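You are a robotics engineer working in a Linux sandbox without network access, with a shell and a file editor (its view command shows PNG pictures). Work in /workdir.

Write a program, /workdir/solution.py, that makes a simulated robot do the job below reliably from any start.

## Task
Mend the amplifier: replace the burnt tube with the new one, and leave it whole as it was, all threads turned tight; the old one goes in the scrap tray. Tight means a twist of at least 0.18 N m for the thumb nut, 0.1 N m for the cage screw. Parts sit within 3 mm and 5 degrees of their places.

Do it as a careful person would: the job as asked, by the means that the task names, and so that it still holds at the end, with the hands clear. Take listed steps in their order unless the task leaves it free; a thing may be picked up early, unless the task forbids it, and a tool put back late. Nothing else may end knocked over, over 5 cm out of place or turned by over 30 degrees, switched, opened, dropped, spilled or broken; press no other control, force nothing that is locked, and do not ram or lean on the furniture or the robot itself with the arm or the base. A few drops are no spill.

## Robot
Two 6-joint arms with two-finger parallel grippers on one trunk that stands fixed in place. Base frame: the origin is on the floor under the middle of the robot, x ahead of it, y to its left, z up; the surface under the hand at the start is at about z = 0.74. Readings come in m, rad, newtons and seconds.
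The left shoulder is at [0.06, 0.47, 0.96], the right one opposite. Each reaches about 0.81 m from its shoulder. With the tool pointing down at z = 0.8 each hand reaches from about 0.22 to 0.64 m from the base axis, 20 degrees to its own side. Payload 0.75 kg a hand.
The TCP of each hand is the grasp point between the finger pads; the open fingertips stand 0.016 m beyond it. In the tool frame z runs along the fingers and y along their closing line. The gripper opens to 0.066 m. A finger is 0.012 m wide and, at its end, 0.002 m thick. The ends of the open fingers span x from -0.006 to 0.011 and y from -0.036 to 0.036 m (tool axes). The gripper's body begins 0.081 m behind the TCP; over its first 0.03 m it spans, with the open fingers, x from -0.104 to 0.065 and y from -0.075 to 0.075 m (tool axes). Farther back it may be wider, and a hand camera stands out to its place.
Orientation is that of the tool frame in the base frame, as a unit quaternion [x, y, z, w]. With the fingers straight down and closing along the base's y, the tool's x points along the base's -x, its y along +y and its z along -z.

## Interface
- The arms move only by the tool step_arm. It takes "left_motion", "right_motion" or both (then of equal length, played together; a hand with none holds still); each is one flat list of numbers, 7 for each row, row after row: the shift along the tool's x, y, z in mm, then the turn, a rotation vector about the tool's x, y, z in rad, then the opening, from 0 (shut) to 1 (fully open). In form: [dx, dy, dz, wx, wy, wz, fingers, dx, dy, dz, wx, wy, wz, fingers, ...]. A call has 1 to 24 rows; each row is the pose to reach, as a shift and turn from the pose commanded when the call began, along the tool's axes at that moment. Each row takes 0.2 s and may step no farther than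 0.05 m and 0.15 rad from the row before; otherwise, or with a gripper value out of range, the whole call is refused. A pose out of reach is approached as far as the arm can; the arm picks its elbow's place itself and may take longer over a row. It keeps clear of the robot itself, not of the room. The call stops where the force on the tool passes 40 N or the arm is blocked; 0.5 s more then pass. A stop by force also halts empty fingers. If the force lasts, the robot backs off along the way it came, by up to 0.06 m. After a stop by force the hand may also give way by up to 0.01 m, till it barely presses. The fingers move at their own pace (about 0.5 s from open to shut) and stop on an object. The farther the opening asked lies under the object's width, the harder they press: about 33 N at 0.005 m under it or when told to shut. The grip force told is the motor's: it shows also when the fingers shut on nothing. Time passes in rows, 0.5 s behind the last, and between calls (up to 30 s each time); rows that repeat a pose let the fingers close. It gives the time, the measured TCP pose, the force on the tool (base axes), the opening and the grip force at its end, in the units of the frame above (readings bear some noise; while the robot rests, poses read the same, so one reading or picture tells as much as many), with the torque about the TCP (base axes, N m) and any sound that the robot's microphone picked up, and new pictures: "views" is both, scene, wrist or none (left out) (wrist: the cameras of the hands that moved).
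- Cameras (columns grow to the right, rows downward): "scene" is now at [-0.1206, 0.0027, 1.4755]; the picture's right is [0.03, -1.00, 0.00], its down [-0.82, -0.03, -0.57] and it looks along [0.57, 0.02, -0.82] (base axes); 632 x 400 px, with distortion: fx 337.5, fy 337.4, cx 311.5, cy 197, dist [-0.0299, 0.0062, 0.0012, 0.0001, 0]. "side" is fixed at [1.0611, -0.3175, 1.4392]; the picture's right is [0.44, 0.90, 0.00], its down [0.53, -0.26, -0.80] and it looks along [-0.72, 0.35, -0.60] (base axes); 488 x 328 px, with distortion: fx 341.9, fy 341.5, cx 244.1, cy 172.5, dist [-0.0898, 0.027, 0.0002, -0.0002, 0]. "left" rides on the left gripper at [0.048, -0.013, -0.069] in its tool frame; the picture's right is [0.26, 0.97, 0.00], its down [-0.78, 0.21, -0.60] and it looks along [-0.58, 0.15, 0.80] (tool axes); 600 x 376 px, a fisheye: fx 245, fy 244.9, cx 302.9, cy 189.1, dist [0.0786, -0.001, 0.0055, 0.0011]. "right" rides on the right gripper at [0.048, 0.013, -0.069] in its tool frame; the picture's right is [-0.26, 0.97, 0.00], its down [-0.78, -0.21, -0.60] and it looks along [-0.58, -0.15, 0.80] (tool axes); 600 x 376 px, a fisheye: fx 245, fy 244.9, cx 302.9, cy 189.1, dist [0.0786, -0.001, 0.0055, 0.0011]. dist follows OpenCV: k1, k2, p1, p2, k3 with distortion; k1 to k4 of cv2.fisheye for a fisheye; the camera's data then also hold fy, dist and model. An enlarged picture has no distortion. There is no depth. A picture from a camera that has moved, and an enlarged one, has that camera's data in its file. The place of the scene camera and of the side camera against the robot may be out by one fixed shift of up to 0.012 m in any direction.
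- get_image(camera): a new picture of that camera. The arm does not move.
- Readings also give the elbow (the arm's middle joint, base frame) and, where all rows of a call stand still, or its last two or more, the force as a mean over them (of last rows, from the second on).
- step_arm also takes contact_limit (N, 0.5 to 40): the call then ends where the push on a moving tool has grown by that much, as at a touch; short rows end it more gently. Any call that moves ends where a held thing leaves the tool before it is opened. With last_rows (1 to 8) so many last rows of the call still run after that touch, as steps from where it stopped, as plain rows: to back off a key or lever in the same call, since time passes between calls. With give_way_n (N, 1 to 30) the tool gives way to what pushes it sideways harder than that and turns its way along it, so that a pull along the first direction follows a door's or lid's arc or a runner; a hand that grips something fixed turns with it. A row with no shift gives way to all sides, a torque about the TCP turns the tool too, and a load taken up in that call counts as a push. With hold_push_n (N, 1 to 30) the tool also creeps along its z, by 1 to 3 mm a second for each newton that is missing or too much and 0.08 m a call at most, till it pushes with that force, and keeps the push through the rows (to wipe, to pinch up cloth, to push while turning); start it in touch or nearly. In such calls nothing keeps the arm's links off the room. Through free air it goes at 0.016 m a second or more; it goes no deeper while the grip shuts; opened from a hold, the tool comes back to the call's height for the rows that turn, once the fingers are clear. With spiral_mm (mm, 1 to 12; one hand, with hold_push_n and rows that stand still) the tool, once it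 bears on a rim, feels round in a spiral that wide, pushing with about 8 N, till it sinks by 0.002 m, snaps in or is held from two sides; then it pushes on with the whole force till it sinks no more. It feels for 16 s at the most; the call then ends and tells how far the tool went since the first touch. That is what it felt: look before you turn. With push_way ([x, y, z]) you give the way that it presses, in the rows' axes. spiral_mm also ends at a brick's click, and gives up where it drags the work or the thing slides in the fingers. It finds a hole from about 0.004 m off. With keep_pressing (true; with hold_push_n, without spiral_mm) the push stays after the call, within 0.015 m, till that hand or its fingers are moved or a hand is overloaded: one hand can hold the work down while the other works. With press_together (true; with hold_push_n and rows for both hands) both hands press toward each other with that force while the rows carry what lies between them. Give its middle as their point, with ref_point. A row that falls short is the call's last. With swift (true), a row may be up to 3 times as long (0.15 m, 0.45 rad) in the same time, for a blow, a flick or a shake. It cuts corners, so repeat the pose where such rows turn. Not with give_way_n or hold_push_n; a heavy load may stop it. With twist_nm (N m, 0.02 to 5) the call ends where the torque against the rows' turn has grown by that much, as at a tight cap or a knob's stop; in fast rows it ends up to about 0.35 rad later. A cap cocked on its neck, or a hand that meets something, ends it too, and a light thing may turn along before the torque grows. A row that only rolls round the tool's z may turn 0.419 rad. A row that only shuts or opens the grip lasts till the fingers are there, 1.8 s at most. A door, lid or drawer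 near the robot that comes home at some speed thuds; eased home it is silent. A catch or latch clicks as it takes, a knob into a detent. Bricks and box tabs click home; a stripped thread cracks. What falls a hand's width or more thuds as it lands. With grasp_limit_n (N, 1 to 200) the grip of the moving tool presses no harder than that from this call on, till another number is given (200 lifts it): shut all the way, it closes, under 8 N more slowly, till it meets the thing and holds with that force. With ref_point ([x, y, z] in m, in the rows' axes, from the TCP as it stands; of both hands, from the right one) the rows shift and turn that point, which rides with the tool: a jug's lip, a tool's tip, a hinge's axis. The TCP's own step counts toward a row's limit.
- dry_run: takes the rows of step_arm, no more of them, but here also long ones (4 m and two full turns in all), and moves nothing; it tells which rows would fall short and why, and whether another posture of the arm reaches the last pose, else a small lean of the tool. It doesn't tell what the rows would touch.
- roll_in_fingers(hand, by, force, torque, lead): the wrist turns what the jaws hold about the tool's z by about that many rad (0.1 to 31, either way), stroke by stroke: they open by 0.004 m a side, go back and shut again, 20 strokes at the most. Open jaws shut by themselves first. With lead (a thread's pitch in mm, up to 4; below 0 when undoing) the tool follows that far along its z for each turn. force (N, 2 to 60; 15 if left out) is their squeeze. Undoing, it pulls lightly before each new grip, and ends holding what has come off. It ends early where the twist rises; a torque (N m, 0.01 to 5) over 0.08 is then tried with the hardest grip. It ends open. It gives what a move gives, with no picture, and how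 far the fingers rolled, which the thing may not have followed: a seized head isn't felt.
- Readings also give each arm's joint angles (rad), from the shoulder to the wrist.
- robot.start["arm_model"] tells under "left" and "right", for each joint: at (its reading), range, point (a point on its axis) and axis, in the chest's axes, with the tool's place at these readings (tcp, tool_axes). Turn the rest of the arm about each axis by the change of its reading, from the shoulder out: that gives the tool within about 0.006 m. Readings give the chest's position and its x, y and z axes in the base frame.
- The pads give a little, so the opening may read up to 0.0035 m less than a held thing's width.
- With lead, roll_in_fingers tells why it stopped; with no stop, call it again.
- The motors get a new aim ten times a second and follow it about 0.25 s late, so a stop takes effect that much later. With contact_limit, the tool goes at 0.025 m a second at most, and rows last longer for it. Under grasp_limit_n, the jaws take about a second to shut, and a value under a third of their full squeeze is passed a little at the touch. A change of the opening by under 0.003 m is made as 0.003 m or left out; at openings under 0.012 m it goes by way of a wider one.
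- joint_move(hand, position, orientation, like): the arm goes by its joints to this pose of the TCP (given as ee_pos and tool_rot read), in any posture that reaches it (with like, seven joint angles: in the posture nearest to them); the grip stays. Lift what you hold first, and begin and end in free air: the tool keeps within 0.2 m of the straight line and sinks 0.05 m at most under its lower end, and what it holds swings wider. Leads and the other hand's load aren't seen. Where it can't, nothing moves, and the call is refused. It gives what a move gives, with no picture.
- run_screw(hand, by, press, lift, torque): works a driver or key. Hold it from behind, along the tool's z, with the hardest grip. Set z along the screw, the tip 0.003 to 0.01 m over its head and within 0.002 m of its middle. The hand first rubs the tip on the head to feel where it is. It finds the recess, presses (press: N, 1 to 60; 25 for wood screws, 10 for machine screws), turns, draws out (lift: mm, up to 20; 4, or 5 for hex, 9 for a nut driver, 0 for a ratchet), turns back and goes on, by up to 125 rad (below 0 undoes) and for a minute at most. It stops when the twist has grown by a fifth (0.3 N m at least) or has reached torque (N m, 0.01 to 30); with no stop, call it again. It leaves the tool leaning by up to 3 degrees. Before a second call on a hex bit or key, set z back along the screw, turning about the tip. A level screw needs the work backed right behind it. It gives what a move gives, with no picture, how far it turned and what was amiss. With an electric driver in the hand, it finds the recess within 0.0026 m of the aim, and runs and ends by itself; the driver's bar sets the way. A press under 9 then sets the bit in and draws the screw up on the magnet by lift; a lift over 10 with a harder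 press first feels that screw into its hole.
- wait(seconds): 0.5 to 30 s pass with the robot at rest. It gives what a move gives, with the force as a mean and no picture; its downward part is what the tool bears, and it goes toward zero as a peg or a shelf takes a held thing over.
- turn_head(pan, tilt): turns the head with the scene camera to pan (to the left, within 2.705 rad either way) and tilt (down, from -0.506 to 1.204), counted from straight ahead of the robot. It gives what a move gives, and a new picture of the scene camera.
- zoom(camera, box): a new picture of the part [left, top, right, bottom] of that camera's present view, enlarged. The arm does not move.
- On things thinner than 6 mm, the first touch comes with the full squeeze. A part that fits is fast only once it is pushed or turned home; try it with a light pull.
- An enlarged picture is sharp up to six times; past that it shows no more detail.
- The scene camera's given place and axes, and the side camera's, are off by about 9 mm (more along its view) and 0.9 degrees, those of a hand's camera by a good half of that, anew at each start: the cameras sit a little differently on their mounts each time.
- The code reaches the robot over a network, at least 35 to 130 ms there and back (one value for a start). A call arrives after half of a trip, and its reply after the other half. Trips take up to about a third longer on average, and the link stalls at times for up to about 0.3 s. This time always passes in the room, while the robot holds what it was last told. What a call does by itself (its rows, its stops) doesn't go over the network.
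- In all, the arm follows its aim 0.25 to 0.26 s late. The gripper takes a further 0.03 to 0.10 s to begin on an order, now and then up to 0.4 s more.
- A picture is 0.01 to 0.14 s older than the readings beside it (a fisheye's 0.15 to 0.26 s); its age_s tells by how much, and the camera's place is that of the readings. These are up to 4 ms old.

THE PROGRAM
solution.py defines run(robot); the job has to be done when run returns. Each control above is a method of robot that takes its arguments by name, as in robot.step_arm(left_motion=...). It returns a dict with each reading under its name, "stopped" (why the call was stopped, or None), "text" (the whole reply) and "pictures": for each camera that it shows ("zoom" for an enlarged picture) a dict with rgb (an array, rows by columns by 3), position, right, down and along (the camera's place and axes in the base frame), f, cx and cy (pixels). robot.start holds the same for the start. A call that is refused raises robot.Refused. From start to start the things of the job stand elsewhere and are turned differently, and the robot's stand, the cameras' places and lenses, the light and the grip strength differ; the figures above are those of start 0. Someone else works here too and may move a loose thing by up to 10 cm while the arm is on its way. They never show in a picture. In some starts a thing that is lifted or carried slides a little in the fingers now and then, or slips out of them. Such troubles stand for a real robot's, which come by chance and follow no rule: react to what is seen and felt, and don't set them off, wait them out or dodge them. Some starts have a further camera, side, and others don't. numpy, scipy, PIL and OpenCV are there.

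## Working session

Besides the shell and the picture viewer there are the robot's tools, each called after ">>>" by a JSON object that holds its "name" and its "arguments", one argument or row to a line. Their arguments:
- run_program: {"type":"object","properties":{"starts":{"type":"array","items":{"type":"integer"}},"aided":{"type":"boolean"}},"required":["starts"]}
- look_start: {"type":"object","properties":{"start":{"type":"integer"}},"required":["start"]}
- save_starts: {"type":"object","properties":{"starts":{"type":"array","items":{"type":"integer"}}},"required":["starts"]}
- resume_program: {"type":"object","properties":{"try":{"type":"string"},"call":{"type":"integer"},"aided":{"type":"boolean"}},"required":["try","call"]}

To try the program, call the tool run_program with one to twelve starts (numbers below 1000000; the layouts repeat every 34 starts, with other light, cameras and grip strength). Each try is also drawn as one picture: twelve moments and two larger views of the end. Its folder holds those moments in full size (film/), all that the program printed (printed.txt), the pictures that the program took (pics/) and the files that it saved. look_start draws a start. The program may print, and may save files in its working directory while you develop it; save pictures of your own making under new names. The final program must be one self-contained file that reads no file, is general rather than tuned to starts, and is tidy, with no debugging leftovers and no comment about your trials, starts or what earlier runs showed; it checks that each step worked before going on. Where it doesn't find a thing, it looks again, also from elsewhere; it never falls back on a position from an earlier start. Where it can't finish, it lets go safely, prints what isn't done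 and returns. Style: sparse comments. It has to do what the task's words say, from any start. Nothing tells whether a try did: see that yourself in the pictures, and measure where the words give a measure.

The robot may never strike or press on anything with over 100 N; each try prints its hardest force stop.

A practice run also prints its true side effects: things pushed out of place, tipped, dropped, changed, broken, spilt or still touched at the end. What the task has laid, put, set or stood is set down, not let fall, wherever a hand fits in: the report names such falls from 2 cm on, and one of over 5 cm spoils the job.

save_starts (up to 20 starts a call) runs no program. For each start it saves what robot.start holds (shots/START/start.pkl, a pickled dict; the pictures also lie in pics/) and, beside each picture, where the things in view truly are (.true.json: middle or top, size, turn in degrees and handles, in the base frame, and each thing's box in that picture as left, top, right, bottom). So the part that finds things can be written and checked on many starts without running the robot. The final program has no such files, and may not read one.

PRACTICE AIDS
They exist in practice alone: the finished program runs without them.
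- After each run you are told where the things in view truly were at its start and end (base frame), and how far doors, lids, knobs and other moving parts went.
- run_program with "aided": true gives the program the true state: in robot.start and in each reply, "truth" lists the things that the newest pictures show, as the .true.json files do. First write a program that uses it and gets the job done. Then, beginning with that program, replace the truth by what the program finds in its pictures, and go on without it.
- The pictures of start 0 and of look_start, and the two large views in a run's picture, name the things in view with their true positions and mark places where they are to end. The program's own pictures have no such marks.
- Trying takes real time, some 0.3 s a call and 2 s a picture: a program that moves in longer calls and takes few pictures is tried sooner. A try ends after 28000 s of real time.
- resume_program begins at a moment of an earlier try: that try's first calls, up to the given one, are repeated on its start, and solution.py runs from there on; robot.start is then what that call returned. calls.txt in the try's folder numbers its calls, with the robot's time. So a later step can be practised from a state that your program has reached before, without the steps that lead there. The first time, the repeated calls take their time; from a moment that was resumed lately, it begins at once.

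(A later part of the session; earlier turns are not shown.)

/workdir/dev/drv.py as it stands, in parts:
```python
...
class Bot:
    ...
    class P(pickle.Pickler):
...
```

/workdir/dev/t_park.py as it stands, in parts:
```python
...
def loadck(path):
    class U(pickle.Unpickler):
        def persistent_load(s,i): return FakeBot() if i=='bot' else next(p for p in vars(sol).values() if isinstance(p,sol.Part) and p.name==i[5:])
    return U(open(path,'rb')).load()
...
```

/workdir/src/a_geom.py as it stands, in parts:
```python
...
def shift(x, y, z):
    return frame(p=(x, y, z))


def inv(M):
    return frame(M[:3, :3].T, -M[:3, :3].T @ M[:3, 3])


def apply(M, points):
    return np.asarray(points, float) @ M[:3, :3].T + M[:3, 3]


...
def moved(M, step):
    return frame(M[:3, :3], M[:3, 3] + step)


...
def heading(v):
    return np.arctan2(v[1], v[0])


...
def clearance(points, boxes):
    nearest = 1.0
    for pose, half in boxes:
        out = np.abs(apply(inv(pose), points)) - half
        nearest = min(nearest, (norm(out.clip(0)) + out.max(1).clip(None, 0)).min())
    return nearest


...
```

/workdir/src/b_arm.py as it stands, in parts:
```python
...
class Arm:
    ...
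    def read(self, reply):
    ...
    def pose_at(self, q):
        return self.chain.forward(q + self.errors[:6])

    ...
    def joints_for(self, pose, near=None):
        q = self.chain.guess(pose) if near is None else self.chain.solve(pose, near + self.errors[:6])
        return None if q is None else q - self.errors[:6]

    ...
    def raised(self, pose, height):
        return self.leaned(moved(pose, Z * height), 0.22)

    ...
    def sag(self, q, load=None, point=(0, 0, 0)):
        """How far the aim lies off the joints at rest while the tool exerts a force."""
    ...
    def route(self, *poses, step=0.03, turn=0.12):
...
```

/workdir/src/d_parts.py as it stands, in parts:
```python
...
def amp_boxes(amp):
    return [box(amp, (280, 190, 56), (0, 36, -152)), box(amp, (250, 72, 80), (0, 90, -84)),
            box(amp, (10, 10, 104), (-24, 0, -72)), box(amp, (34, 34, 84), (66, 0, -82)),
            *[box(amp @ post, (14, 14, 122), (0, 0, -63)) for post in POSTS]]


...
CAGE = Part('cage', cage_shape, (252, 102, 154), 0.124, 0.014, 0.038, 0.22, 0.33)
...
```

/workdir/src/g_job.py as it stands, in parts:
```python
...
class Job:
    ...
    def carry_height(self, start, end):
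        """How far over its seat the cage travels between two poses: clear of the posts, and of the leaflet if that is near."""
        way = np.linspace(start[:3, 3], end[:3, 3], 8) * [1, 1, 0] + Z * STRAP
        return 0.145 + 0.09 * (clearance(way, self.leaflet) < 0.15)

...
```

```bash
cd /workdir; sed -n 910,990p src/g_job.py; cat src/h_run.py; ls runs/088_start453 runs/088_start453/film; grep -n "thud" runs/088_start453/printed.txt | head; cat dev/drv.py | head -120
```

```text
            self.pull_tube()
            self.left.held = self.left.held @ frame(rot(Z * turn))
        raise Trouble('the new tube does not go into its socket the right way')

    # ------------------------------------------------------------ the whole job

    def steps(self):
        return [('calibrate the arms', self.calibrate), ('find the amplifier', self.find_amp),
                ('undo the left cage screw', partial(self.undo_screw, 0)), ('undo the right cage screw', partial(self.undo_screw, 1)),
                *[(f'take the {part.name} off', partial(self.take_off, part)) for part in (CAGE, NUT, BAR)],
                ('tell which tube is burnt', self.find_burnt), ('put the burnt tube in the scrap tray', self.scrap_burnt),
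                ('plug the new tube in', self.fit_new), ('put the retainer bar back', self.bar_on),
                ('put the thumb nut back', self.nut_on), ('tighten the thumb nut', self.do_nut), ('put the cage back', self.cage_on),
                ('tighten the left cage screw', partial(self.do_screw, 0)), ('tighten the right cage screw', partial(self.do_screw, 1))]

    def attempt(self, text, step, tries=5):
        self.cell.fallen = None
        for again in range(tries):
            try:
                if again:
                    self.back_off()
                step()
                return True
            except Exception as trouble:
                print(f'{text}: {trouble}')
                note('TROUBLE', trouble)
        return False

    def back_off(self):
        """Draw empty hands back along their fingers, and lift what the others hold unless it is stuck."""
        for arm in sorted(self.cell.arms, key=lambda arm: arm.held is not None):
            if arm.held is not None and arm.height() < HIGH:
                start = arm.height()
                self.cell.play({arm: arm.route(arm.raised(arm.pose, 0.04), step=0.008)})
                if self.cell.cut and arm.height() < start + 0.01:
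                    arm.held = None
            if arm.held is None and arm.height() < 1.04:
                arm.set_grip(max(arm.width + 0.012, 0.03))
                arm.go(arm.leaned(arm.pose @ shift(0, 0, -0.04), 0.22), step=0.012)

    def empty_hands(self):
        if self.left.held is not None:
            self.park(self.part) if self.part else self.hand_to_right()
        if self.right.held is not None:
            self.lay_down(BASE)

    def clear_hands(self):
        for arm in self.cell.arms:
            self.rest(arm)


def run(robot):
    job = Job(robot)
    steps = job.steps()
    while steps and job.attempt(*steps[0]):
        steps.pop(0)
    if steps:
        job.attempt('draw back', job.back_off, 1)
        job.attempt('set down what the hands hold', job.empty_hands)
    job.attempt('clear the hands', job.clear_hands)
    print('Not done: ' + '; '.join(text for text, _ in steps) if steps else 'The amplifier is mended.')
runs/088_start453:
calls.txt
ck_207.2_u0.pkl
ck_307.1_u1.pkl
ck_348.3_cageoff.pkl
ck_463.6_nutoff.pkl
ck_497.2_baroff.pkl
ck_508.3_which.pkl
ck_581.3_scrap.pkl
ck_682.2_new.pkl
ck_729.2_baron.pkl
ck_78.8_cal.pkl
ck_855.4_nuton.pkl
ck_95.2_amp.pkl
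ck_994.8_nuttight.pkl
f
film
film.png
fits.pkl
log.txt
pics
printed.txt
shots.pkl
solution.py

runs/088_start453/film:
00_0s.png
01_41s.png
02_114s.png
03_171s.png
04_247s.png
05_347s.png
06_533s.png
07_738s.png
08_911s.png
09_1065s.png
10_1318s.png
11_1493s.png
# development driver: logs, overlays, checkpoints
exec(open('/workdir/dev/env.py').read())
import traceback, inspect, io
class Bot:
    def __init__(s,robot): s.robot=robot; s.start=robot.start; s.Refused=robot.Refused; s.n=0; s.clock=robot.start['clock']; s.last=robot.start; s.job=None; s.truth={}
    def __getattr__(s,name):
        def f(**kw):
            r=getattr(s.robot,name)(**kw); s.n+=1; s.clock=r.get('clock',s.clock); s.last=r
            for t in r.get('truth') or []: s.truth.setdefault(t['name'],[]); s.truth[t['name']]=[x for x in s.truth[t['name']] if x[0]==s.n]+[(s.n,t)]
            who=[f.function for f in inspect.stack(0)[2:8] if '/src/' in f.filename and f.function not in ('play','drive','call')][:3]
            if name=='step_arm':
                for a in s.job.cell.arms:
                    if a.side+'_motion' in kw:
                        a.read(r); LOG.write(f"{s.n} {s.clock:.1f} {a.side[0]} {'<'.join(who)} n={len(kw[a.side+'_motion'])//7} tip={(apply(a.pose,TIPS)*1000).round(1)} tilt={np.degrees(a.pose[:2,2]).round(1)} q6={a.q[5]:.3f} bend={a.q[2]-a.chain.straight:.2f} w={a.width*1000:.1f} sq={a.squeeze:.0f} F={np.array(r[a.side+'_ft_force'])} {extra(r)}\n")
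            else: LOG.write(f"{s.n} {s.clock:.1f} {name} {'<'.join(who)} {extra(r)[:200] if name not in ('zoom','get_image') else ''}\n")
            LOG.flush()
            return r
        return f
def note(*a):
    if a[0]=='TROUBLE':
        tb=traceback.extract_tb(a[1].__traceback__); a=(*a,type(a[1]).__name__,[f'{f.name}:{f.lineno}' for f in tb[1:]]); print('   at call',BOT.n,a[2:])
    LOG.write('# '+' '.join(str(x) for x in a)+'\n')
_fit=sol.fit; FITS=[]
def fit_logged(shape,pose,views,shifts,turns=(0,0,0),grain=0.2,**k):
    M,q=_fit(shape,pose,views,shifts,turns,grain,**k); g=gap(pose,M); name=getattr(shape,'__name__','shape'); i=len(FITS)
    if name=='<lambda>' or (name=='head_shape' and shifts[0]<5): return M,q
    quiet=name in ('cage_frame_shape','cage_face_shape')
    if not quiet: note(f'fit{i} {name} v={len(views)} at {(M[:3,3]*1000).round(1)} moved {(g[:3]*1000).round(1)} {np.degrees(g[3:]).round(1)} merit {q:.2f}')
    for j,v in enumerate(views[:3]):
        try: cv2.imwrite(f'f/{i:03d}_{j}.jpg',draw(v,shape,M,300,label=f'{i} {name[:-6]} {q:.2f}'))
        except Exception as e: note('draw',e)
    for v in views:
        if not hasattr(v,'vid'): v.vid=len(SHOTS); keep(v.vid,v)
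    FITS.append(dict(name=name,guess=pose,pose=M,merit=q,views=[v.vid for v in views],shifts=shifts,turns=turns,grain=grain))
    return M,q
_place=sol.Arm.place
def place_logged(self,*a,**k):
    m=_place(self,*a,**k); LOG.write(f'#   miss {(m*1000).round(1)} bias {(self.bias*1000).round(1)}\n'); return m
sol.Arm.place=place_logged
sol.fit=fit_logged; sol.note=note
def save(job,bot,name):
    class P(pickle.Pickler):
        def persistent_id(s,o): return 'bot' if o is bot else ('part:'+o.name if isinstance(o,sol.Part) else None)
    for vs in job.views.values():
        for v in vs: v.cache={}; v.__dict__.pop('fingers',None)
    with open(f'ck_{bot.clock:.1f}_{name}.pkl','wb') as f: P(f).dump(job)
class OldPart: pass
def restore(bot):
    n=start_no(); fs=[f for f in sorted(_g.glob(f'/workdir/runs/*_start{n}/ck_*.pkl')) if abs(float(os.path.basename(f).split('_')[1])-bot.clock)<1.2]
    class U(pickle.Unpickler):
        def persistent_load(s,i): return bot if i=='bot' else next(p for p in vars(sol).values() if isinstance(p,sol.Part) and p.name==i[5:])
        def find_class(s,m,n): return OldPart if n=='Part' else super().find_class(m,n)
    job=U(open(fs[-1],'rb')).load(); print('restored',fs[-1])
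    for vs in job.views.values():
        for v in vs: v.__dict__.pop('vid',None)
    parts={p.name:p for p in vars(sol).values() if isinstance(p,sol.Part)}
    job.parked={parts[p.name]:M for p,M in job.parked.items()}
    job.grips={parts[p.name]:M for p,M in getattr(job,'grips',{}).items()}
    job.homes={parts[p.name]:M for p,M in getattr(job,'homes',{}).items()}
    if job.amp: job.tables={a:sol.Table(job.views[a],job.amp[a]) for a in job.cell.arms}
    if not hasattr(job.cell,'head'): job.cell.head=View(pickle.load(open(f'/workdir/shots/{n}/start.pkl','rb'))['pictures']['scene'])
    if getattr(job,'leaflet',None) is None and job.amp: job.leaflet=sol.find_leaflet(job.views.values(),job.amp[job.left])
    for t in job.threads.values(): t.free=max(0,t.height-0.004)*(0.2+0.8*t.slope)
    job.cell.__dict__.setdefault('snapped',False); job.__dict__.setdefault('tight',{})
    for a in job.cell.arms:
        if not hasattr(a,'held'): a.held=None
        a.__dict__.setdefault('miss',np.zeros(3))
        if not hasattr(a,'bias'): a.bias=np.zeros(3); a.lead=np.zeros(6)
    return job
def stages(robot,names,after=None):
    global LOG,BOT
    LOG=open('log.txt','w'); os.makedirs('f',exist_ok=True); bot=BOT=Bot(robot); t0=time.time()
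    job=bot.job=restore(bot) if bot.clock>0 else sol.Job(bot)
    try:
        for name in names:
            label=name if isinstance(name,str) else name.__name__
            note('=====',label); getattr(job,name)() if isinstance(name,str) else name(job)
            job.cell.call('wait',seconds=0.5); save(job,bot,label); print(f'{label} ok t={bot.clock:.0f} n={bot.n} real={time.time()-t0:.0f}')
    except Exception as e:
        tb=traceback.extract_tb(e.__traceback__); print('FAILED',repr(e),f't={bot.clock:.0f} n={bot.n}',[f'{f.name}:{f.lineno}' for f in tb[1:]])
    finally:
        pickle.dump(SHOTS,open('shots.pkl','wb')); pickle.dump(FITS,open('fits.pkl','wb'))
def snap(job,tag,point=None,radius=0.16,names=()):
    """scene-camera picture (enlarged round a point) and the truth of named things"""
    cell=job.cell; os.makedirs('s',exist_ok=True)
    if not hasattr(job,'scene'): job.scene=View(pickle.load(open(f'/workdir/shots/{start_no()%34}/start.pkl','rb'))['pictures']['scene'])
    lens=job.scene; uv=lens.project(np.array(point)+radius*np.vstack([lens.pose[:3,:2].T*[[1],[0.7]],-lens.pose[:3,:2].T*[[1],[0.7]]]))
    r=cell.call('zoom',camera='scene',box=[int(v) for v in (*uv.min(0).clip(0),*np.minimum(uv.max(0),lens.size))]); cv2.imwrite(f's/{tag}.jpg',(255*(r['pictures']['zoom']['rgb'][...,::-1]/255.)**0.7).astype(np.uint8))
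    note('snap',tag,[(t['name'],t['centre'],t['yaw'],t['tilt']) for t in r.get('truth') or [] if t['name'] in names])
def hand(job,arm,tag,names=()):
    os.makedirs('s',exist_ok=True); r=job.cell.call('get_image',camera=arm.side); v=View(r['pictures'][arm.side],arm); keep(tag,v)
    cv2.imwrite(f's/{tag}.jpg',(255*(v.rgb[...,::-1]/255.)**0.7).astype(np.uint8))
    note('hand',tag,[(t['name'],t['centre'],t['yaw'],t['tilt']) for t in r.get('truth') or [] if t['name'] in names]); return v
NAMES=['cal','amp','u0','u1','cageoff','nutoff','baroff','which','scrap','new','baron','nuton','nuttight','cageon','d0','d1']
def full(robot,until=None,start=None):
    """the solution's own step loop, with logs and checkpoints"""
    global LOG,BOT
    LOG=open('log.txt','w'); os.makedirs('f',exist_ok=True); bot=BOT=Bot(robot); t0=time.time()
    job=bot.job=restore(bot) if bot.clock>0 else sol.Job(bot); job.__dict__.setdefault('done',0); line=[]
    if 'part' not in job.__dict__:
        job.part=None; job.cell.fallen=None; job.done+=job.done>7
        for k in ('head_error','deck','burnt'): job.__dict__.setdefault(k,None)
    if start is not None: job.done=NAMES.index(start)
    if bot.clock>0:
        for a in job.cell.arms: a.read(robot.start)
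    try:
        for k,(text,step) in enumerate(job.steps()):
            if k<job.done: continue
            note('=====',NAMES[k])
            if not job.attempt(text,step): print('GAVE UP at',NAMES[k]); break
            job.done=k+1; job.cell.call('wait',seconds=0.5); save(job,bot,NAMES[k]); line.append(f'{NAMES[k]}@{bot.n}')
            if NAMES[k] in SNAPS: snap(job,NAMES[k],job.amp[job.left][:3,3]-Z*0.07,0.17,SNAPS[NAMES[k]])
            if NAMES[k]==until: break
        if until is None: job.attempt('empty',job.empty_hands); job.attempt('clear',job.clear_hands)
    except Exception as e:
        tb=traceback.extract_tb(e.__traceback__); print('FAILED',repr(e),[f'{f.name}:{f.lineno}' for f in tb[1:]])
        try:
            job.cell.call('wait',seconds=1.0); r=job.cell.call('get_image',camera='scene'); cv2.imwrite('fail.png',r['pictures']['scene']['rgb'][...,::-1])
        except Exception as e: print(e)
    finally:
```

```bash
cd /workdir; for r in 088_start453 088_start490; do echo == $r; grep -n "thud" runs/$r/log.txt | head -3 | cut -c1-100; n=$(grep -n "===== cageon" runs/$r/log.txt | cut -d: -f1); sed -n "$n,+60p" runs/$r/log.txt | grep -v "miss" | cut -c1-330 | awk '/thud/{print; c=3; next} c>0{print; c--; if(c==0) exit; next} {print}' | tail -12; done
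```

```text
== 088_start453
884:576 1027.5 l go<cage_on<attempt n=24 tip=[ 406.9   32.3 1087.3] tilt=[  0.2 -43.1] q6=-1.056 ben
886:577 1028.5 r go<travel<rest n=1 tip=[ 299.9 -380.7 1044.6] tilt=[ 0.3 -0. ] q6=-0.083 bend=1.71 
570 1011.6 l go<travel<grasp n=24 tip=[428.5 332.4 979.8] tilt=[37.3  5.3] q6=0.688 bend=1.98 w=29.5 sq=0 F=[ 10.6 -10.    1.2] 
571 1014.2 l go<travel<grasp n=10 tip=[429.1 331.1 914.7] tilt=[41.8 -0.6] q6=1.738 bend=2.21 w=29.5 sq=0 F=[-0.6 -2.4  5.3] 
572 1016.0 l place<hover<grasp n=6 tip=[428.4 330.5 899.8] tilt=[42.  -0.8] q6=1.914 bend=2.23 w=29.5 sq=0 F=[-0.4 -2.9  4.4] 
573 1017.8 l lower<grasp<fetch n=6 tip=[428.8 331.2 875. ] tilt=[42.2 -0.8] q6=2.221 bend=2.26 w=29.5 sq=0 F=[3.6 0.4 5.2] 
574 1018.8 l set_grip<grasp<fetch n=1 tip=[429.  330.9 875. ] tilt=[42.5 -1.1] q6=2.258 bend=2.27 w=13.7 sq=33 F=[-0.2 -1.1  6.1] 
575 1022.0 l go<cage_on<attempt n=13 tip=[ 430.5  331.6 1076.4] tilt=[42.7 -0.8] q6=0.872 bend=1.86 w=13.7 sq=33 F=[  1.1  -2.3 -13.7] 
576 1027.5 l go<cage_on<attempt n=24 tip=[ 406.9   32.3 1087.3] tilt=[  0.2 -43.1] q6=-1.056 bend=1.09 w=0.0 sq=26 F=[ 5.8 -4.2  4. ] heard: thud, thud, thud, thud | stopped in row 22 (left hand): the held thing left the tool; the commanded pose is now the measured one
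# TROUBLE something has slipped out of the left hand Lost ['cage_on:487', 'go:292', 'drive:281', 'play:366']
577 1028.5 r go<travel<rest n=1 tip=[ 299.9 -380.7 1044.6] tilt=[ 0.3 -0. ] q6=-0.083 bend=1.71 w=65.8 sq=0 F=[ 2.5  2.7 -3.3] heard: thud, thud
578 1030.1 l set_grip<look_about<find_part n=1 tip=[ 406.9   32.4 1087.1] tilt=[  0.3 -43. ] q6=-1.054 bend=1.09 w=65.8 sq=0 F=[-1.5  2.  -0.8] 
579 1030.9 joint_move anchor<travel<look_about 
580 1034.7 l go<travel<look_about n=16 tip=[407.6  44.2 982.2] tilt=[ 2.9 -3.5] q6=-2.097 bend=0.55 w=65.8 sq=0 F=[-14.7  19.7  -8.8] 
== 088_start490
752:475 873.3 l go<cage_on<attempt n=24 tip=[ 439.1  111.7 1084.4] tilt=[  0.4 -35.6] q6=-1.227 bend
754:476 874.1 r set_grip<back_off<attempt n=1 tip=[ 299.8 -381.1 1039.7] tilt=[-0.9 -0.4] q6=-0.154 
755:477 875.4 r go<back_off<attempt n=4 tip=[ 300.6 -381.5 1078.3] tilt=[-0.8 -0.4] q6=-0.154 bend=1
470 859.6 l go<travel<grasp n=6 tip=[407.7 394.  912.6] tilt=[32.3 13. ] q6=1.392 bend=2.16 w=30.1 sq=0 F=[ 0.2 -1.8  6.9] 
471 861.4 l place<hover<grasp n=6 tip=[407.8 394.2 897.4] tilt=[32.2 12.9] q6=1.454 bend=2.18 w=30.1 sq=0 F=[ 0.5 -1.9  7.1] 
472 863.2 l lower<grasp<fetch n=6 tip=[408.5 395.4 873.4] tilt=[32.5 12.9] q6=1.616 bend=2.22 w=30.1 sq=0 F=[-0.2 -1.8  7.3] 
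473 864.1 l set_grip<grasp<fetch n=1 tip=[408.4 395.3 873.1] tilt=[32.4 12.8] q6=1.614 bend=2.22 w=13.7 sq=33 F=[-3.5  0.8  5.1] 
474 867.3 l go<cage_on<attempt n=12 tip=[ 409.4  396.2 1074.4] tilt=[32.7 13. ] q6=0.895 bend=1.77 w=13.7 sq=33 F=[  2.   -0.9 -12.9] 
475 873.3 l go<cage_on<attempt n=24 tip=[ 439.1  111.7 1084.4] tilt=[  0.4 -35.6] q6=-1.227 bend=1.03 w=0.0 sq=26 F=[-2.6  1.4 -3.4] heard: thud, thud, thud, thud | stopped in row 24 (left hand): the held thing left the tool; the commanded pose is now the measured one
# TROUBLE something has slipped out of the left hand Lost ['cage_on:487', 'go:292', 'drive:281', 'play:366']
476 874.1 r set_grip<back_off<attempt n=1 tip=[ 299.8 -381.1 1039.7] tilt=[-0.9 -0.4] q6=-0.154 bend=1.73 w=66.1 sq=0 F=[-6.7 -1.4 -4.7] heard: thud, thud, thud
477 875.4 r go<back_off<attempt n=4 tip=[ 300.6 -381.5 1078.3] tilt=[-0.8 -0.4] q6=-0.154 bend=1.59 w=66.1 sq=0 F=[ -8.8  -3.9 -10.4] heard: thud
478 876.4 r go<travel<rest n=2 tip=[ 299.5 -381.  1046.4] tilt=[0.2 0.2] q6=-0.154 bend=1.72 w=66.1 sq=0 F=[11.3  2.4  6.1] 
479 877.6 l set_grip<look_about<find_part n=1 tip=[ 439.   111.6 1084.5] tilt=[  0.4 -35.6] q6=-1.227 bend=1.03 w=65.5 sq=0 F=[ 4.9 -2.8  4.9] 
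480 878.3 joint_move anchor<travel<look_about 
```

```bash
cd /workdir; grep -n "def cage_shape" -A25 src/d_parts.py; grep -n "def amp_boxes" -A12 src/*.py; grep -n "^CAGE\|^POSTS\|^STUD\|^STRAP\|^TIP\|^SOCKET" src/*.py
```

```text
26:def cage_shape(eye):
27-    """The top of the cage, with the strap at z = 0."""
28-    return np.vstack([edge((side * 45, s * 12, 0), (side * 124, s * 12, 0), count=18) for s in (1, -1) for side in (1, -1)]
29-                     + [oblong(252, 100, -2, count=30), oblong(77, 13, 29, count=12)]
30-                     + [ring(4.6, 3.5, LIGHT, (side * 108, 0), count=16) for side in (1, -1)])
31-
32-
33-def cage_face(eye):
34-    """Axes (along, out, up) and sizes of the cage's front or right end, whichever faces the eye."""
35-    return (np.array([Y, X, Z]), 51, 126) if eye[0] > -eye[1] else (np.array([X, -Y, Z]), 126, 51)
36-
37-
38-def cage_frame_shape(eye):
39-    """The rims and corners of a face of the cage, and its top."""
40-    axes, half, out = cage_face(eye)
41-    rims = [edge((4 - half, y, z) @ axes, (half - 4, y, z) @ axes, s * Z, DARK, 30) for y, z, s in ((out, -10, -1), (out, -124, -1), (out - 3, -112, 1))]
42-    corners = [edge((s * (half - 0.5), out - 1, -4) @ axes, (s * (half - 0.5), out - 1, -122) @ axes, s * axes[0], DARK, 24) for s in (1, -1)]
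43-    strap = [edge((side * 55, s * 12, 0), (side * 124, s * 12, 0)) for s in (1, -1) for side in (1, -1)]
44-    top = [edge((-120, s * 51, -2), (120, s * 51, -2), count=24) for s in (1, -1) if half < out]
45-    return np.vstack(rims + corners + strap + top)
46-
47-
48-def cage_face_shape(eye):
49-    axes, half, out = cage_face(eye)
50-    last = 9 if half > out else 3.5
51-    bars = [edge((x + s, out - 1.5, -16) @ axes, (x + s, out - 1.5, -104) @ axes, s * axes[0], DARK, 7)
src/d_parts.py:95:def amp_boxes(amp):
src/d_parts.py-96-    return [box(amp, (280, 190, 56), (0, 36, -152)), box(amp, (250, 72, 80), (0, 90, -84)),
src/d_parts.py-97-            box(amp, (10, 10, 104), (-24, 0, -72)), box(amp, (34, 34, 84), (66, 0, -82)),
src/d_parts.py-98-            *[box(amp @ post, (14, 14, 122), (0, 0, -63)) for post in POSTS]]
src/d_parts.py-99-
src/d_parts.py-100-
src/d_parts.py-101-@dataclass(frozen=True)
src/d_parts.py-102-class Part:
src/d_parts.py-103-    """A part that is taken off and parked."""
src/d_parts.py-104-    name: str
src/d_parts.py-105-    shape: object
src/d_parts.py-106-    size: tuple       # mm
src/d_parts.py-107-    origin: float     # height of its origin over its foot
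src/a_geom.py:131:TIP = 0.0162
src/a_geom.py:132:TIPS = Z * TIP
src/d_parts.py:6:STRAP = 0.92
src/d_parts.py:11:POSTS = [shift(side * SCREW_SPAN, 0, 0) for side in (-1, 1)]
src/d_parts.py:12:STUD = shift(-0.024, 0, -0.035)
src/d_parts.py:13:SOCKETS = [shift(x, 0, -0.108) for x in (-0.06, 0.012)]
src/d_parts.py:117:CAGE = Part('cage', cage_shape, (252, 102, 154), 0.124, 0.014, 0.038, 0.22, 0.33)
```

```bash
cd /workdir; sed -n 1,30p dev/t_park.py; grep -n "^57[56] \|^576\|^575" runs/088_start453/calls.txt | cut -c1-600; head -5 runs/088_start453/calls.txt | cut -c1-300
```

```text
exec(open('/workdir/dev/drv.py').read())
class FakeBot:
    pass
def loadck(path):
    class U(pickle.Unpickler):
        def persistent_load(s,i): return FakeBot() if i=='bot' else next(p for p in vars(sol).values() if isinstance(p,sol.Part) and p.name==i[5:])
    return U(open(path,'rb')).load()
if __name__=='__main__':
    ims=[]
    for d in sys.argv[1:]:
        job=loadck(_g.glob(f'runs/{d}/ck_*nutoff.pkl')[0]); t=job.tables[job.left]
        im=np.dstack([np.nan_to_num(t.bright,nan=-2)*100+150]*3).clip(0,255).astype(np.uint8); im[t.room==0,2]=200; im=cv2.resize(im,None,fx=2,fy=2,interpolation=cv2.INTER_NEAREST)
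        px=lambda p: tuple(int(v) for v in ((p[:2]-t.origin)/t.pitch*2)[::-1])
        for part,M in job.parked.items(): cv2.polylines(im,[np.array([px(p) for p in apply(M,np.array([(1,1,0),(1,-1,0),(-1,-1,0),(-1,1,0)])*part.size*MM/2)])],True,(0,255,0),2)
        cv2.circle(im,px(job.left.chain.points[1]),6,(255,0,0),-1)
        ims.append(im[::-1,::-1])
    cv2.imwrite('v/a.png',np.vstack(ims))
575:575 1022.0 s step_arm
576:576 1027.5 s step_arm
1 0.8 s joint_move
2 1.6 s joint_move
3 6.8 s step_arm
4 6.9 s get_image
5 7.0 s get_image
```

```bash
cd /workdir; for r in 088_start453 088_start490; do echo == $r; n=$(grep -n "===== cageon" runs/$r/log.txt | cut -d: -f1); sed -n "$n,+40p" runs/$r/log.txt | grep "^# " | grep -v miss | cut -c1-250 | head -8; n=$(grep -n "===== cageoff" runs/$r/log.txt | cut -d: -f1); sed -n "$n,+34p" runs/$r/log.txt | grep -v miss | cut -c1-200; done
```

```text
== 088_start453
# ===== cageon
# fit181 cage_shape v=3 at [417.1 331.7 864. ] moved [-1.1  3.2  0. ] [ 0.   0.  -1.4] merit 0.58
# fit182 cage_shape v=3 at [417.1 331.7 864. ] moved [-0.9 -0.3  0. ] [ 0.   0.  -0.3] merit 0.58
# TROUBLE something has slipped out of the left hand Lost ['cage_on:487', 'go:292', 'drive:281', 'play:366']
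# fit183 cage_shape v=3 at [404.7  39.5 864. ] moved [-2.1 -4.6  0. ] [0.  0.  0.3] merit 0.18
# fit184 cage_shape v=3 at [561.4  79.5 864. ] moved [3.4 4.5 0. ] [0.  0.  1.1] merit 0.15
# ===== cageoff
159 312.2 r go<travel<rest n=22 tip=[ 300.2 -380.  1044.9] tilt=[ 0.3 -0. ] q6=-0.079 bend=1.71 w=30.5 sq=0 F=[11.2  5.   4.8] 
160 313.3 l set_grip<grasp<lift_cage n=1 tip=[ 296.7  381.3 1044.8] tilt=[0.1 0. ] q6=-0.112 bend=1.73 w=37.7 sq=0 F=[ 3.1 -2.1  2.4] 
161 317.1 l go<travel<grasp n=16 tip=[407.1 -47.6 969.3] tilt=[  0.  -42.8] q6=-1.145 bend=1.07 w=37.7 sq=0 F=[-6.4  8.   0.1] 
162 318.9 l place<hover<grasp n=6 tip=[409.9 -49.5 959.5] tilt=[  0.1 -42.9] q6=-1.179 bend=1.07 w=37.7 sq=0 F=[ 2.2 -2.8  5.9] 
163 320.7 l lower<grasp<lift_cage n=6 tip=[411.7 -48.8 931.2] tilt=[  0.5 -42.7] q6=-1.245 bend=1.12 w=37.7 sq=0 F=[ 4.5 -1.8  6. ] 
164 322.7 l place<hover<grasp n=7 tip=[409.4 -50.1 930.9] tilt=[  0.4 -42.6] q6=-1.237 bend=1.12 w=37.7 sq=0 F=[ 2.8 -3.7  5.9] 
165 323.6 l set_grip<grasp<lift_cage n=1 tip=[409.5 -50.  930.8] tilt=[  0.3 -42.8] q6=-1.246 bend=1.12 w=13.7 sq=33 F=[ 1.  -3.   5.7] 
166 325.4 l go<lift_cage<lift n=6 tip=[409.9 -49.9 943.3] tilt=[  0.2 -42.8] q6=-1.195 bend=1.10 w=13.7 sq=33 F=[  0.2  -0.4 -13.5] 
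167 325.4 zoom zoom<front_view<see_cage 
# heads 1.6 [[0.2, -0.0, 11.7], [0.5, 1.2, 11.9]] [ 0.  -0.5 -0.3]
# rises [11.7268 11.9033]
168 328.7 l go<lift_cage<lift n=12 tip=[ 404.5  -51.4 1073.2] tilt=[  0.1 -42.9] q6=-0.872 bend=0.78 w=13.7 sq=33 F=[ -5.6   7.  -12.7] 
169 328.7 dry_run allowed<suits<<genexpr> every row is in reach
170 328.7 dry_run allowed<suits<<genexpr> every row is in reach
171 332.3 l go<park<take_off n=13 tip=[ 410.3  169.  1073.2] tilt=[  0.1 -43.1] q6=-1.375 bend=1.44 w=13.7 sq=33 F=[16.1 -8.3 -2.5] 
172 337.8 l go<travel<park n=24 tip=[ 427.2  331.5 1010.9] tilt=[44.5  3.8] q6=1.378 bend=2.06 w=13.7 sq=33 F=[ 0.  -0.4  2.7] 
173 339.3 l go<travel<park n=5 tip=[425.7 330.2 911.3] tilt=[42.9  0.4] q6=1.904 bend=2.23 w=13.7 sq=33 F=[ 0.6 -3.1  2.6] 
174 341.1 l place<hover<park n=6 tip=[425.4 329.8 894. ] tilt=[42.9  0.2] q6=2.078 bend=2.25 w=13.7 sq=33 F=[ 0.7 -3.   1.9] 
175 343.5 l lower<park<take_off n=9 tip=[429.6 328.6 878.6] tilt=[43.5  0. ] q6=2.282 bend=2.26 w=13.7 sq=33 F=[ 0.3 -0.2  9.3] 
176 344.9 l push<park<take_off n=3 tip=[429.4 328.2 879. ] tilt=[43.5  0.2] q6=2.267 bend=2.26 w=13.7 sq=33 F=[-0.8 -2.2 -6. ] 
177 345.9 l set_grip<let_go<park n=1 tip=[430.  327.2 879.7] tilt=[43.7 -0. ] q6=2.276 bend=2.26 w=29.8 sq=0 F=[ 3.  -1.6 -3.8] 
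178 347.3 l go<let_go<park n=4 tip=[429.1 327.8 919.5] tilt=[42.9  0.3] q6=1.808 bend=2.21 w=29.8 sq=0 F=[-1.7 -0.7 -8.3] 
179 348.3 wait  
# ===== nutoff
180 349.3 l set_grip<lift_nut<lift n=1 tip=[429.3 328.1 920.1] tilt=[42.7  0.3] q6=1.793 bend=2.20 w=44.6 sq=0 F=[-1.7 -1.4 -7.4] 
181 354.8 l go<travel<look_round n=24 tip=[409.1 -14.6 919.1] tilt=[ 6.3 -8.5] q6=2.101 bend=0.55 w=44.6 sq=0 F=[ 19.8 -27.3   3.9] 
182 355.6 l go<travel<look_round n=1 tip=[409.  -14.5 919.2] tilt=[ 6.3 -8.6] q6=2.101 bend=0.55 w=44.6 sq=0 F=[ 18.4 -25.    2.9] 
183 355.6 zoom zoom<look_round<lift_nut 
184 357.6 l roll<look_round<lift_nut n=7 tip=[408.3 -14.3 919.3] tilt=[ 6.2 -8.7] q6=0.009 bend=0.56 w=44.6 sq=0 F=[ 20.7 -27.4   5.2] 
185 357.6 zoom zoom<look_round<lift_nut 
186 359.7 l roll<look_round<lift_nut n=7 tip=[407.1 -13.9 919.3] tilt=[ 6.  -8.7] q6=-2.093 bend=0.57 w=44.6 sq=0 F=[ 12.8 -17.    0.7] 
== 088_start490
# ===== cageon
# fit168 cage_shape v=3 at [399.5 391.  864. ] moved [-1.8 -0.   0. ] [ 0.   0.  -0.2] merit 0.53
# fit169 cage_shape v=3 at [407.4 374.9 864. ] moved [ 0.4 -0.1  0. ] [0.  0.  0.4] merit 0.23
# TROUBLE something has slipped out of the left hand Lost ['cage_on:487', 'go:292', 'drive:281', 'play:366']
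# fit170 cage_shape v=3 at [446.9 117.9 864. ] moved [ 7.7 -3.6  0. ] [ 0.   0.  -0.7] merit 0.17
# ===== cageoff
154 295.0 r go<travel<rest n=22 tip=[ 300.6 -379.6 1044.2] tilt=[0.  0.2] q6=-0.148 bend=1.72 w=30.6 sq=0 F=[11.5  5.   4.7] 
155 296.2 l set_grip<grasp<lift_cage n=1 tip=[ 297.   380.7 1045.6] tilt=[ 0.2 -0.1] q6=-0.256 bend=1.73 w=37.4 sq=0 F=[ 1.4 -1.7  3.2] 
156 299.4 l go<travel<grasp n=13 tip=[453.3  56.8 968.9] tilt=[  0.1 -35.4] q6=-1.319 bend=1.12 w=37.4 sq=0 F=[-4.5  4.1  3.2] 
157 301.1 l place<hover<grasp n=6 tip=[453.7  55.7 956.5] tilt=[  0.1 -35.4] q6=-1.340 bend=1.14 w=37.4 sq=0 F=[ 0.6 -1.8  4.9] 
158 302.9 l lower<grasp<lift_cage n=6 tip=[456.   55.8 930.3] tilt=[ -0.  -35.2] q6=-1.387 bend=1.17 w=37.4 sq=0 F=[ 2.6 -0.5  5.8] 
159 303.9 l set_grip<grasp<lift_cage n=1 tip=[455.   55.7 929.1] tilt=[ -0.2 -35.2] q6=-1.386 bend=1.17 w=13.7 sq=33 F=[-0.3  1.2  6.6] 
160 305.6 l go<lift_cage<lift n=6 tip=[454.8  56.  941.6] tilt=[ -0.8 -35.2] q6=-1.349 bend=1.14 w=13.7 sq=33 F=[  1.9  -0.6 -13.6] 
161 305.6 zoom zoom<front_view<see_cage 
# heads 1.61 [[0.0, -0.4, 12.4], [0.0, 0.2, 12.0]] [-0.1 -0.6 -0.4]
# rises [12.3931 12.02  ]
162 308.9 l go<lift_cage<lift n=12 tip=[ 449.7   55.5 1077. ] tilt=[ -0.2 -35.6] q6=-1.107 bend=0.79 w=13.7 sq=33 F=[-18.3  12.4 -13.6] 
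163 308.9 dry_run allowed<suits<<genexpr> every row is in reach
164 308.9 dry_run allowed<suits<<genexpr> every row is in reach
165 312.0 l go<park<take_off n=11 tip=[ 419.5  247.6 1076. ] tilt=[ -0.3 -35.7] q6=-1.532 bend=1.38 w=13.7 sq=32 F=[17.2 -5.2 -0.9] 
166 317.4 l go<travel<park n=24 tip=[ 408.2  394.1 1037.1] tilt=[33.4 14.3] q6=1.044 bend=1.90 w=13.7 sq=32 F=[-0.8 -0.6  3.1] 
167 319.4 l go<travel<park n=7 tip=[406.7 392.9 908.1] tilt=[32.8 12.7] q6=1.431 bend=2.18 w=13.7 sq=33 F=[-0.2 -2.8  2.9] 
168 321.2 l place<hover<park n=6 tip=[407.2 393.7 891.9] tilt=[32.9 12.5] q6=1.525 bend=2.20 w=13.7 sq=33 F=[ 0.7 -1.8  4. ] 
169 323.5 l lower<park<take_off n=9 tip=[408.9 394.  871.2] tilt=[33.1 12.9] q6=1.674 bend=2.23 w=13.7 sq=33 F=[ 0.1 -1.4  4.6] 
170 324.5 l push<park<take_off n=2 tip=[409.2 394.3 871.3] tilt=[33.1 12.8] q6=1.670 bend=2.23 w=13.7 sq=33 F=[ 2.4 -4.1 -4.9] 
171 325.9 l set_grip<let_go<park n=1 tip=[408.1 394.3 870.4] tilt=[32.9 12.8] q6=1.661 bend=2.23 w=29.5 sq=0 F=[-1.1 -0.3 -2.4] 
172 327.2 l go<let_go<park n=4 tip=[407.2 394.2 909. ] tilt=[32.3 12.6] q6=1.395 bend=2.17 w=29.5 sq=0 F=[  0.4  -0.3 -10.6] 
173 328.3 wait  
# ===== nutoff
174 329.1 l set_grip<lift_nut<lift n=1 tip=[408.2 394.8 911.2] tilt=[32.5 12.8] q6=1.396 bend=2.17 w=44.6 sq=0 F=[ 5.1 -1.  -7.7] 
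175 334.3 l go<travel<look_round n=23 tip=[453.5  89.1 919.1] tilt=[-0.4  0.4] q6=2.098 bend=0.62 w=44.6 sq=0 F=[ 23.6 -21.1   3.8] 
176 334.3 zoom zoom<look_round<lift_nut 
177 336.3 l roll<look_round<lift_nut n=7 tip=[453.2  88.  918.6] tilt=[-0.3 -0. ] q6=0.003 bend=0.63 w=44.6 sq=0 F=[ 16.7 -15.1   0.5] 
178 336.3 zoom zoom<look_round<lift_nut 
179 338.4 l roll<look_round<lift_nut n=7 tip=[453.1  88.5 919.9] tilt=[-0.4  0. ] q6=-2.098 bend=0.63 w=44.6 sq=0 F=[ 18.4 -16.9   1.9] 
180 338.4 zoom zoom<look_round<lift_nut 
# fit46 nut_shape v=1 at [453.7  89.5 885.1] moved [-1.1  0.4  0. ] [0. 0. 0.] merit 0.56
# fit47 nut_shape v=1 at [456.5  88.9 885.1] moved [ 1.7 -0.1  0. ] [0. 0. 0.] merit 0.47
```

```bash
cd /workdir; cat > dev/t_carry.py <<'E'
exec(open('/workdir/dev/t_park.py').read().split("if __name__")[0])
np.set_printoptions(suppress=True,linewidth=200)
for d in sys.argv[1:]:
    job=loadck(_g.glob(f'runs/{d}/ck_*nuttight.pkl')[0]); arm=job.left; amp=job.amp[arm]; CAGE=sol.CAGE
    lying=job.parked[CAGE]; grip=job.grips[CAGE]; arm.held=inv(grip); arm.load=Z*3.
    arm.q=arm.joints_for(lying@grip); arm.aim=arm.q+arm.sag(arm.q)
    over=lambda up: amp@shift(0,-0.0045,up)@inv(arm.held)
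    top=arm.raised(over(0.145),job.carry_height(arm.pose,amp)-0.145)
    up=arm.raised(arm.pose,(top-arm.pose)[2,3]); arm.q=arm.joints_for(up); arm.aim=arm.q+arm.sag(arm.q)
    path=arm.route(arm.raised(moved(top,(arm.pose-top)[:3,3]*[.4,.4,0]),0),top,over(0.145),step=0.02)
    corners=np.array([(x,y,z) for x in np.linspace(-.126,.126,9) for y in (-.051,0,.051) for z in (-.124,-0.06,0)])
    print(d,'amp',amp[:3,3].round(3),len(path))
    for i,q in enumerate(path):
        q=q-arm.sag(q); M=arm.pose_at(q); C=M@arm.held; P=apply(C,corners)
        print(i+1,'q',q.round(2),'cage',(C[:3,3]*1000).round(),'tilt',np.degrees(np.arccos(C[2,2].clip(-1,1))).round(1),'yaw',np.degrees(heading(C[:,0])).round(),'low',(P[:,2].min()*1000).round(),'clear',round(sol.clearance(P,sol.amp_boxes(amp))*1000))
E
python dev/t_carry.py 088_start453 088_start490
```

```text
088_start453 amp [ 0.41  -0.038  0.92 ] 27
1 q [ 0.61 -0.3   1.99 -0.54  0.83  0.8 ] cage [ 418.  315. 1062.] tilt 4.1 yaw -3.0 low 928.0 clear 181
2 q [ 0.61 -0.27  1.94 -0.46  0.86  0.69] cage [ 417.  303. 1062.] tilt 7.2 yaw -7.0 low 921.0 clear 165
3 q [ 0.62 -0.24  1.89 -0.39  0.9   0.57] cage [ 415.  292. 1062.] tilt 10.1 yaw -11.0 low 916.0 clear 148
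4 q [ 0.62 -0.21  1.85 -0.31  0.93  0.46] cage [ 414.  280. 1062.] tilt 12.6 yaw -15.0 low 911.0 clear 132
5 q [ 0.61 -0.18  1.8  -0.23  0.96  0.34] cage [ 414.  270. 1062.] tilt 14.8 yaw -19.0 low 907.0 clear 117
6 q [ 0.61 -0.15  1.76 -0.16  0.99  0.23] cage [ 413.  258. 1062.] tilt 16.6 yaw -24.0 low 905.0 clear 100
7 q [ 0.6  -0.12  1.72 -0.08  1.01  0.11] cage [ 412.  246. 1062.] tilt 17.9 yaw -30.0 low 903.0 clear 84
8 q [ 0.6  -0.09  1.68 -0.01  1.03 -0.  ] cage [ 412.  235. 1062.] tilt 18.9 yaw -35.0 low 903.0 clear 70
9 q [ 0.59 -0.06  1.65  0.07  1.05 -0.12] cage [ 411.  223. 1062.] tilt 19.3 yaw -41.0 low 903.0 clear 59
10 q [ 0.58 -0.03  1.61  0.15  1.07 -0.23] cage [ 411.  211. 1062.] tilt 19.2 yaw -47.0 low 902.0 clear 41
11 q [ 0.58 -0.    1.59  0.22  1.08 -0.35] cage [ 411.  198. 1062.] tilt 18.7 yaw -53.0 low 902.0 clear 23
12 q [ 0.57  0.02  1.56  0.3   1.09 -0.46] cage [ 411.  186. 1062.] tilt 17.6 yaw -58.0 low 903.0 clear 7
13 q [ 0.56  0.05  1.54  0.38  1.1  -0.58] cage [ 411.  174. 1061.] tilt 16.0 yaw -64.0 low 905.0 clear 6
14 q [ 0.56  0.08  1.52  0.46  1.11 -0.7 ] cage [ 411.  161. 1061.] tilt 13.8 yaw -70.0 low 908.0 clear 19
15 q [ 0.55  0.11  1.5   0.54  1.11 -0.83] cage [ 412.  148. 1061.] tilt 11.2 yaw -75.0 low 913.0 clear 6
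16 q [ 0.55  0.13  1.49  0.62  1.11 -0.95] cage [ 412.  135. 1060.] tilt 8.1 yaw -80.0 low 919.0 clear 10
17 q [ 0.55  0.16  1.48  0.71  1.11 -1.09] cage [ 412.  121. 1060.] tilt 4.5 yaw -85.0 low 926.0 clear 14
18 q [ 0.55  0.19  1.47  0.79  1.11 -1.22] cage [ 413.  108. 1060.] tilt 0.6 yaw -90.0 low 935.0 clear 18
19 q [ 0.59  0.22  1.42  0.77  1.09 -1.17] cage [ 412.   88. 1060.] tilt 0.7 yaw -90.0 low 934.0 clear 18
20 q [ 0.63  0.26  1.37  0.75  1.08 -1.13] cage [ 411.   70. 1060.] tilt 0.8 yaw -90.0 low 934.0 clear 17
21 q [ 0.66  0.3   1.31  0.73  1.07 -1.08] cage [ 410.   52. 1060.] tilt 0.9 yaw -90.0 low 933.0 clear 19
22 q [ 0.7   0.34  1.25  0.71  1.07 -1.04] cage [ 409.   33. 1059.] tilt 0.9 yaw -90.0 low 933.0 clear 18
23 q [ 0.73  0.38  1.19  0.69  1.06 -1.  ] cage [ 409.   15. 1059.] tilt 0.9 yaw -90.0 low 933.0 clear 18
24 q [ 0.76  0.43  1.12  0.66  1.06 -0.95] cage [ 408.   -4. 1059.] tilt 0.8 yaw -90.0 low 933.0 clear 18
25 q [ 0.78  0.47  1.04  0.64  1.07 -0.91] cage [ 406.  -22. 1058.] tilt 0.9 yaw -90.0 low 932.0 clear 14
26 q [ 0.81  0.53  0.95  0.62  1.08 -0.86] cage [ 405.  -40. 1058.] tilt 0.7 yaw -90.0 low 932.0 clear 16
27 q [ 0.81  0.53  0.95  0.62  1.08 -0.86] cage [ 405.  -40. 1058.] tilt 0.7 yaw -90.0 low 932.0 clear 16
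088_start490 amp [0.455 0.065 0.92 ] 28
1 q [ 0.47 -0.29  1.91 -0.4   1.12  0.79] cage [ 404.  382. 1062.] tilt 4.2 yaw 18.0 low 929.0 clear 161
2 q [ 0.46 -0.27  1.87 -0.34  1.15  0.67] cage [ 404.  373. 1062.] tilt 7.4 yaw 13.0 low 922.0 clear 157
3 q [ 0.46 -0.24  1.83 -0.28  1.17  0.55] cage [ 405.  364. 1062.] tilt 10.2 yaw 8.0 low 916.0 clear 148
4 q [ 0.45 -0.22  1.79 -0.22  1.19  0.44] cage [ 406.  355. 1062.] tilt 12.8 yaw 3.0 low 911.0 clear 136
5 q [ 0.44 -0.19  1.76 -0.16  1.21  0.32] cage [ 406.  346. 1062.] tilt 15.0 yaw -2.0 low 907.0 clear 119
6 q [ 0.44 -0.17  1.72 -0.1   1.23  0.21] cage [ 407.  337. 1062.] tilt 16.9 yaw -7.0 low 904.0 clear 103
7 q [ 0.43 -0.14  1.69 -0.04  1.24  0.1 ] cage [ 409.  328. 1062.] tilt 18.4 yaw -13.0 low 902.0 clear 89
8 q [ 0.42 -0.12  1.66  0.01  1.26 -0.02] cage [ 410.  319. 1062.] tilt 19.6 yaw -19.0 low 901.0 clear 71
9 q [ 0.41 -0.09  1.63  0.07  1.27 -0.13] cage [ 411.  309. 1062.] tilt 20.3 yaw -25.0 low 901.0 clear 54
10 q [ 0.41 -0.07  1.6   0.13  1.29 -0.24] cage [ 413.  300. 1062.] tilt 20.6 yaw -32.0 low 902.0 clear 37
11 q [ 0.4  -0.05  1.58  0.19  1.3  -0.35] cage [ 415.  290. 1062.] tilt 20.4 yaw -38.0 low 901.0 clear 22
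12 q [ 0.39 -0.02  1.55  0.25  1.3  -0.46] cage [ 416.  280. 1062.] tilt 19.9 yaw -44.0 low 900.0 clear 17
13 q [ 0.39 -0.    1.53  0.3   1.31 -0.58] cage [ 418.  270. 1062.] tilt 18.9 yaw -51.0 low 901.0 clear 22
14 q [ 0.38  0.02  1.51  0.36  1.32 -0.69] cage [ 420.  260. 1061.] tilt 17.4 yaw -57.0 low 903.0 clear 3
15 q [ 0.37  0.04  1.5   0.42  1.32 -0.8 ] cage [ 422.  250. 1061.] tilt 15.6 yaw -63.0 low 905.0 clear 3
16 q [ 0.37  0.06  1.48  0.48  1.32 -0.92] cage [ 424.  240. 1061.] tilt 13.3 yaw -69.0 low 909.0 clear 11
17 q [ 0.37  0.09  1.47  0.54  1.32 -1.03] cage [ 427.  229. 1061.] tilt 10.6 yaw -74.0 low 914.0 clear 17
18 q [ 0.36  0.11  1.46  0.6   1.31 -1.15] cage [ 430.  217. 1061.] tilt 7.4 yaw -79.0 low 921.0 clear 20
19 q [ 0.36  0.13  1.45  0.66  1.31 -1.27] cage [ 432.  206. 1061.] tilt 4.0 yaw -85.0 low 928.0 clear 24
20 q [ 0.36  0.15  1.44  0.72  1.3  -1.39] cage [ 434.  195. 1061.] tilt 0.3 yaw -90.0 low 936.0 clear 24
21 q [ 0.4   0.18  1.39  0.7   1.29 -1.34] cage [ 436.  175. 1060.] tilt 0.6 yaw -90.0 low 935.0 clear 22
22 q [ 0.44  0.22  1.34  0.69  1.29 -1.3 ] cage [ 439.  157. 1060.] tilt 0.6 yaw -90.0 low 934.0 clear 22
23 q [ 0.48  0.26  1.28  0.68  1.28 -1.26] cage [ 441.  138. 1060.] tilt 0.7 yaw -90.0 low 934.0 clear 19
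24 q [ 0.51  0.31  1.21  0.67  1.28 -1.22] cage [ 444.  119. 1060.] tilt 0.7 yaw -90.0 low 934.0 clear 19
25 q [ 0.54  0.35  1.14  0.65  1.29 -1.18] cage [ 446.  101. 1059.] tilt 0.9 yaw -90.0 low 933.0 clear 18
26 q [ 0.57  0.41  1.06  0.64  1.29 -1.14] cage [ 448.   82. 1059.] tilt 0.8 yaw -90.0 low 933.0 clear 15
27 q [ 0.6   0.46  0.97  0.63  1.31 -1.09] cage [ 451.   63. 1059.] tilt 0.8 yaw -90.0 low 933.0 clear 17
28 q [ 0.6   0.46  0.97  0.63  1.31 -1.09] cage [ 451.   63. 1059.] tilt 0.8 yaw -90.0 low 933.0 clear 17
```

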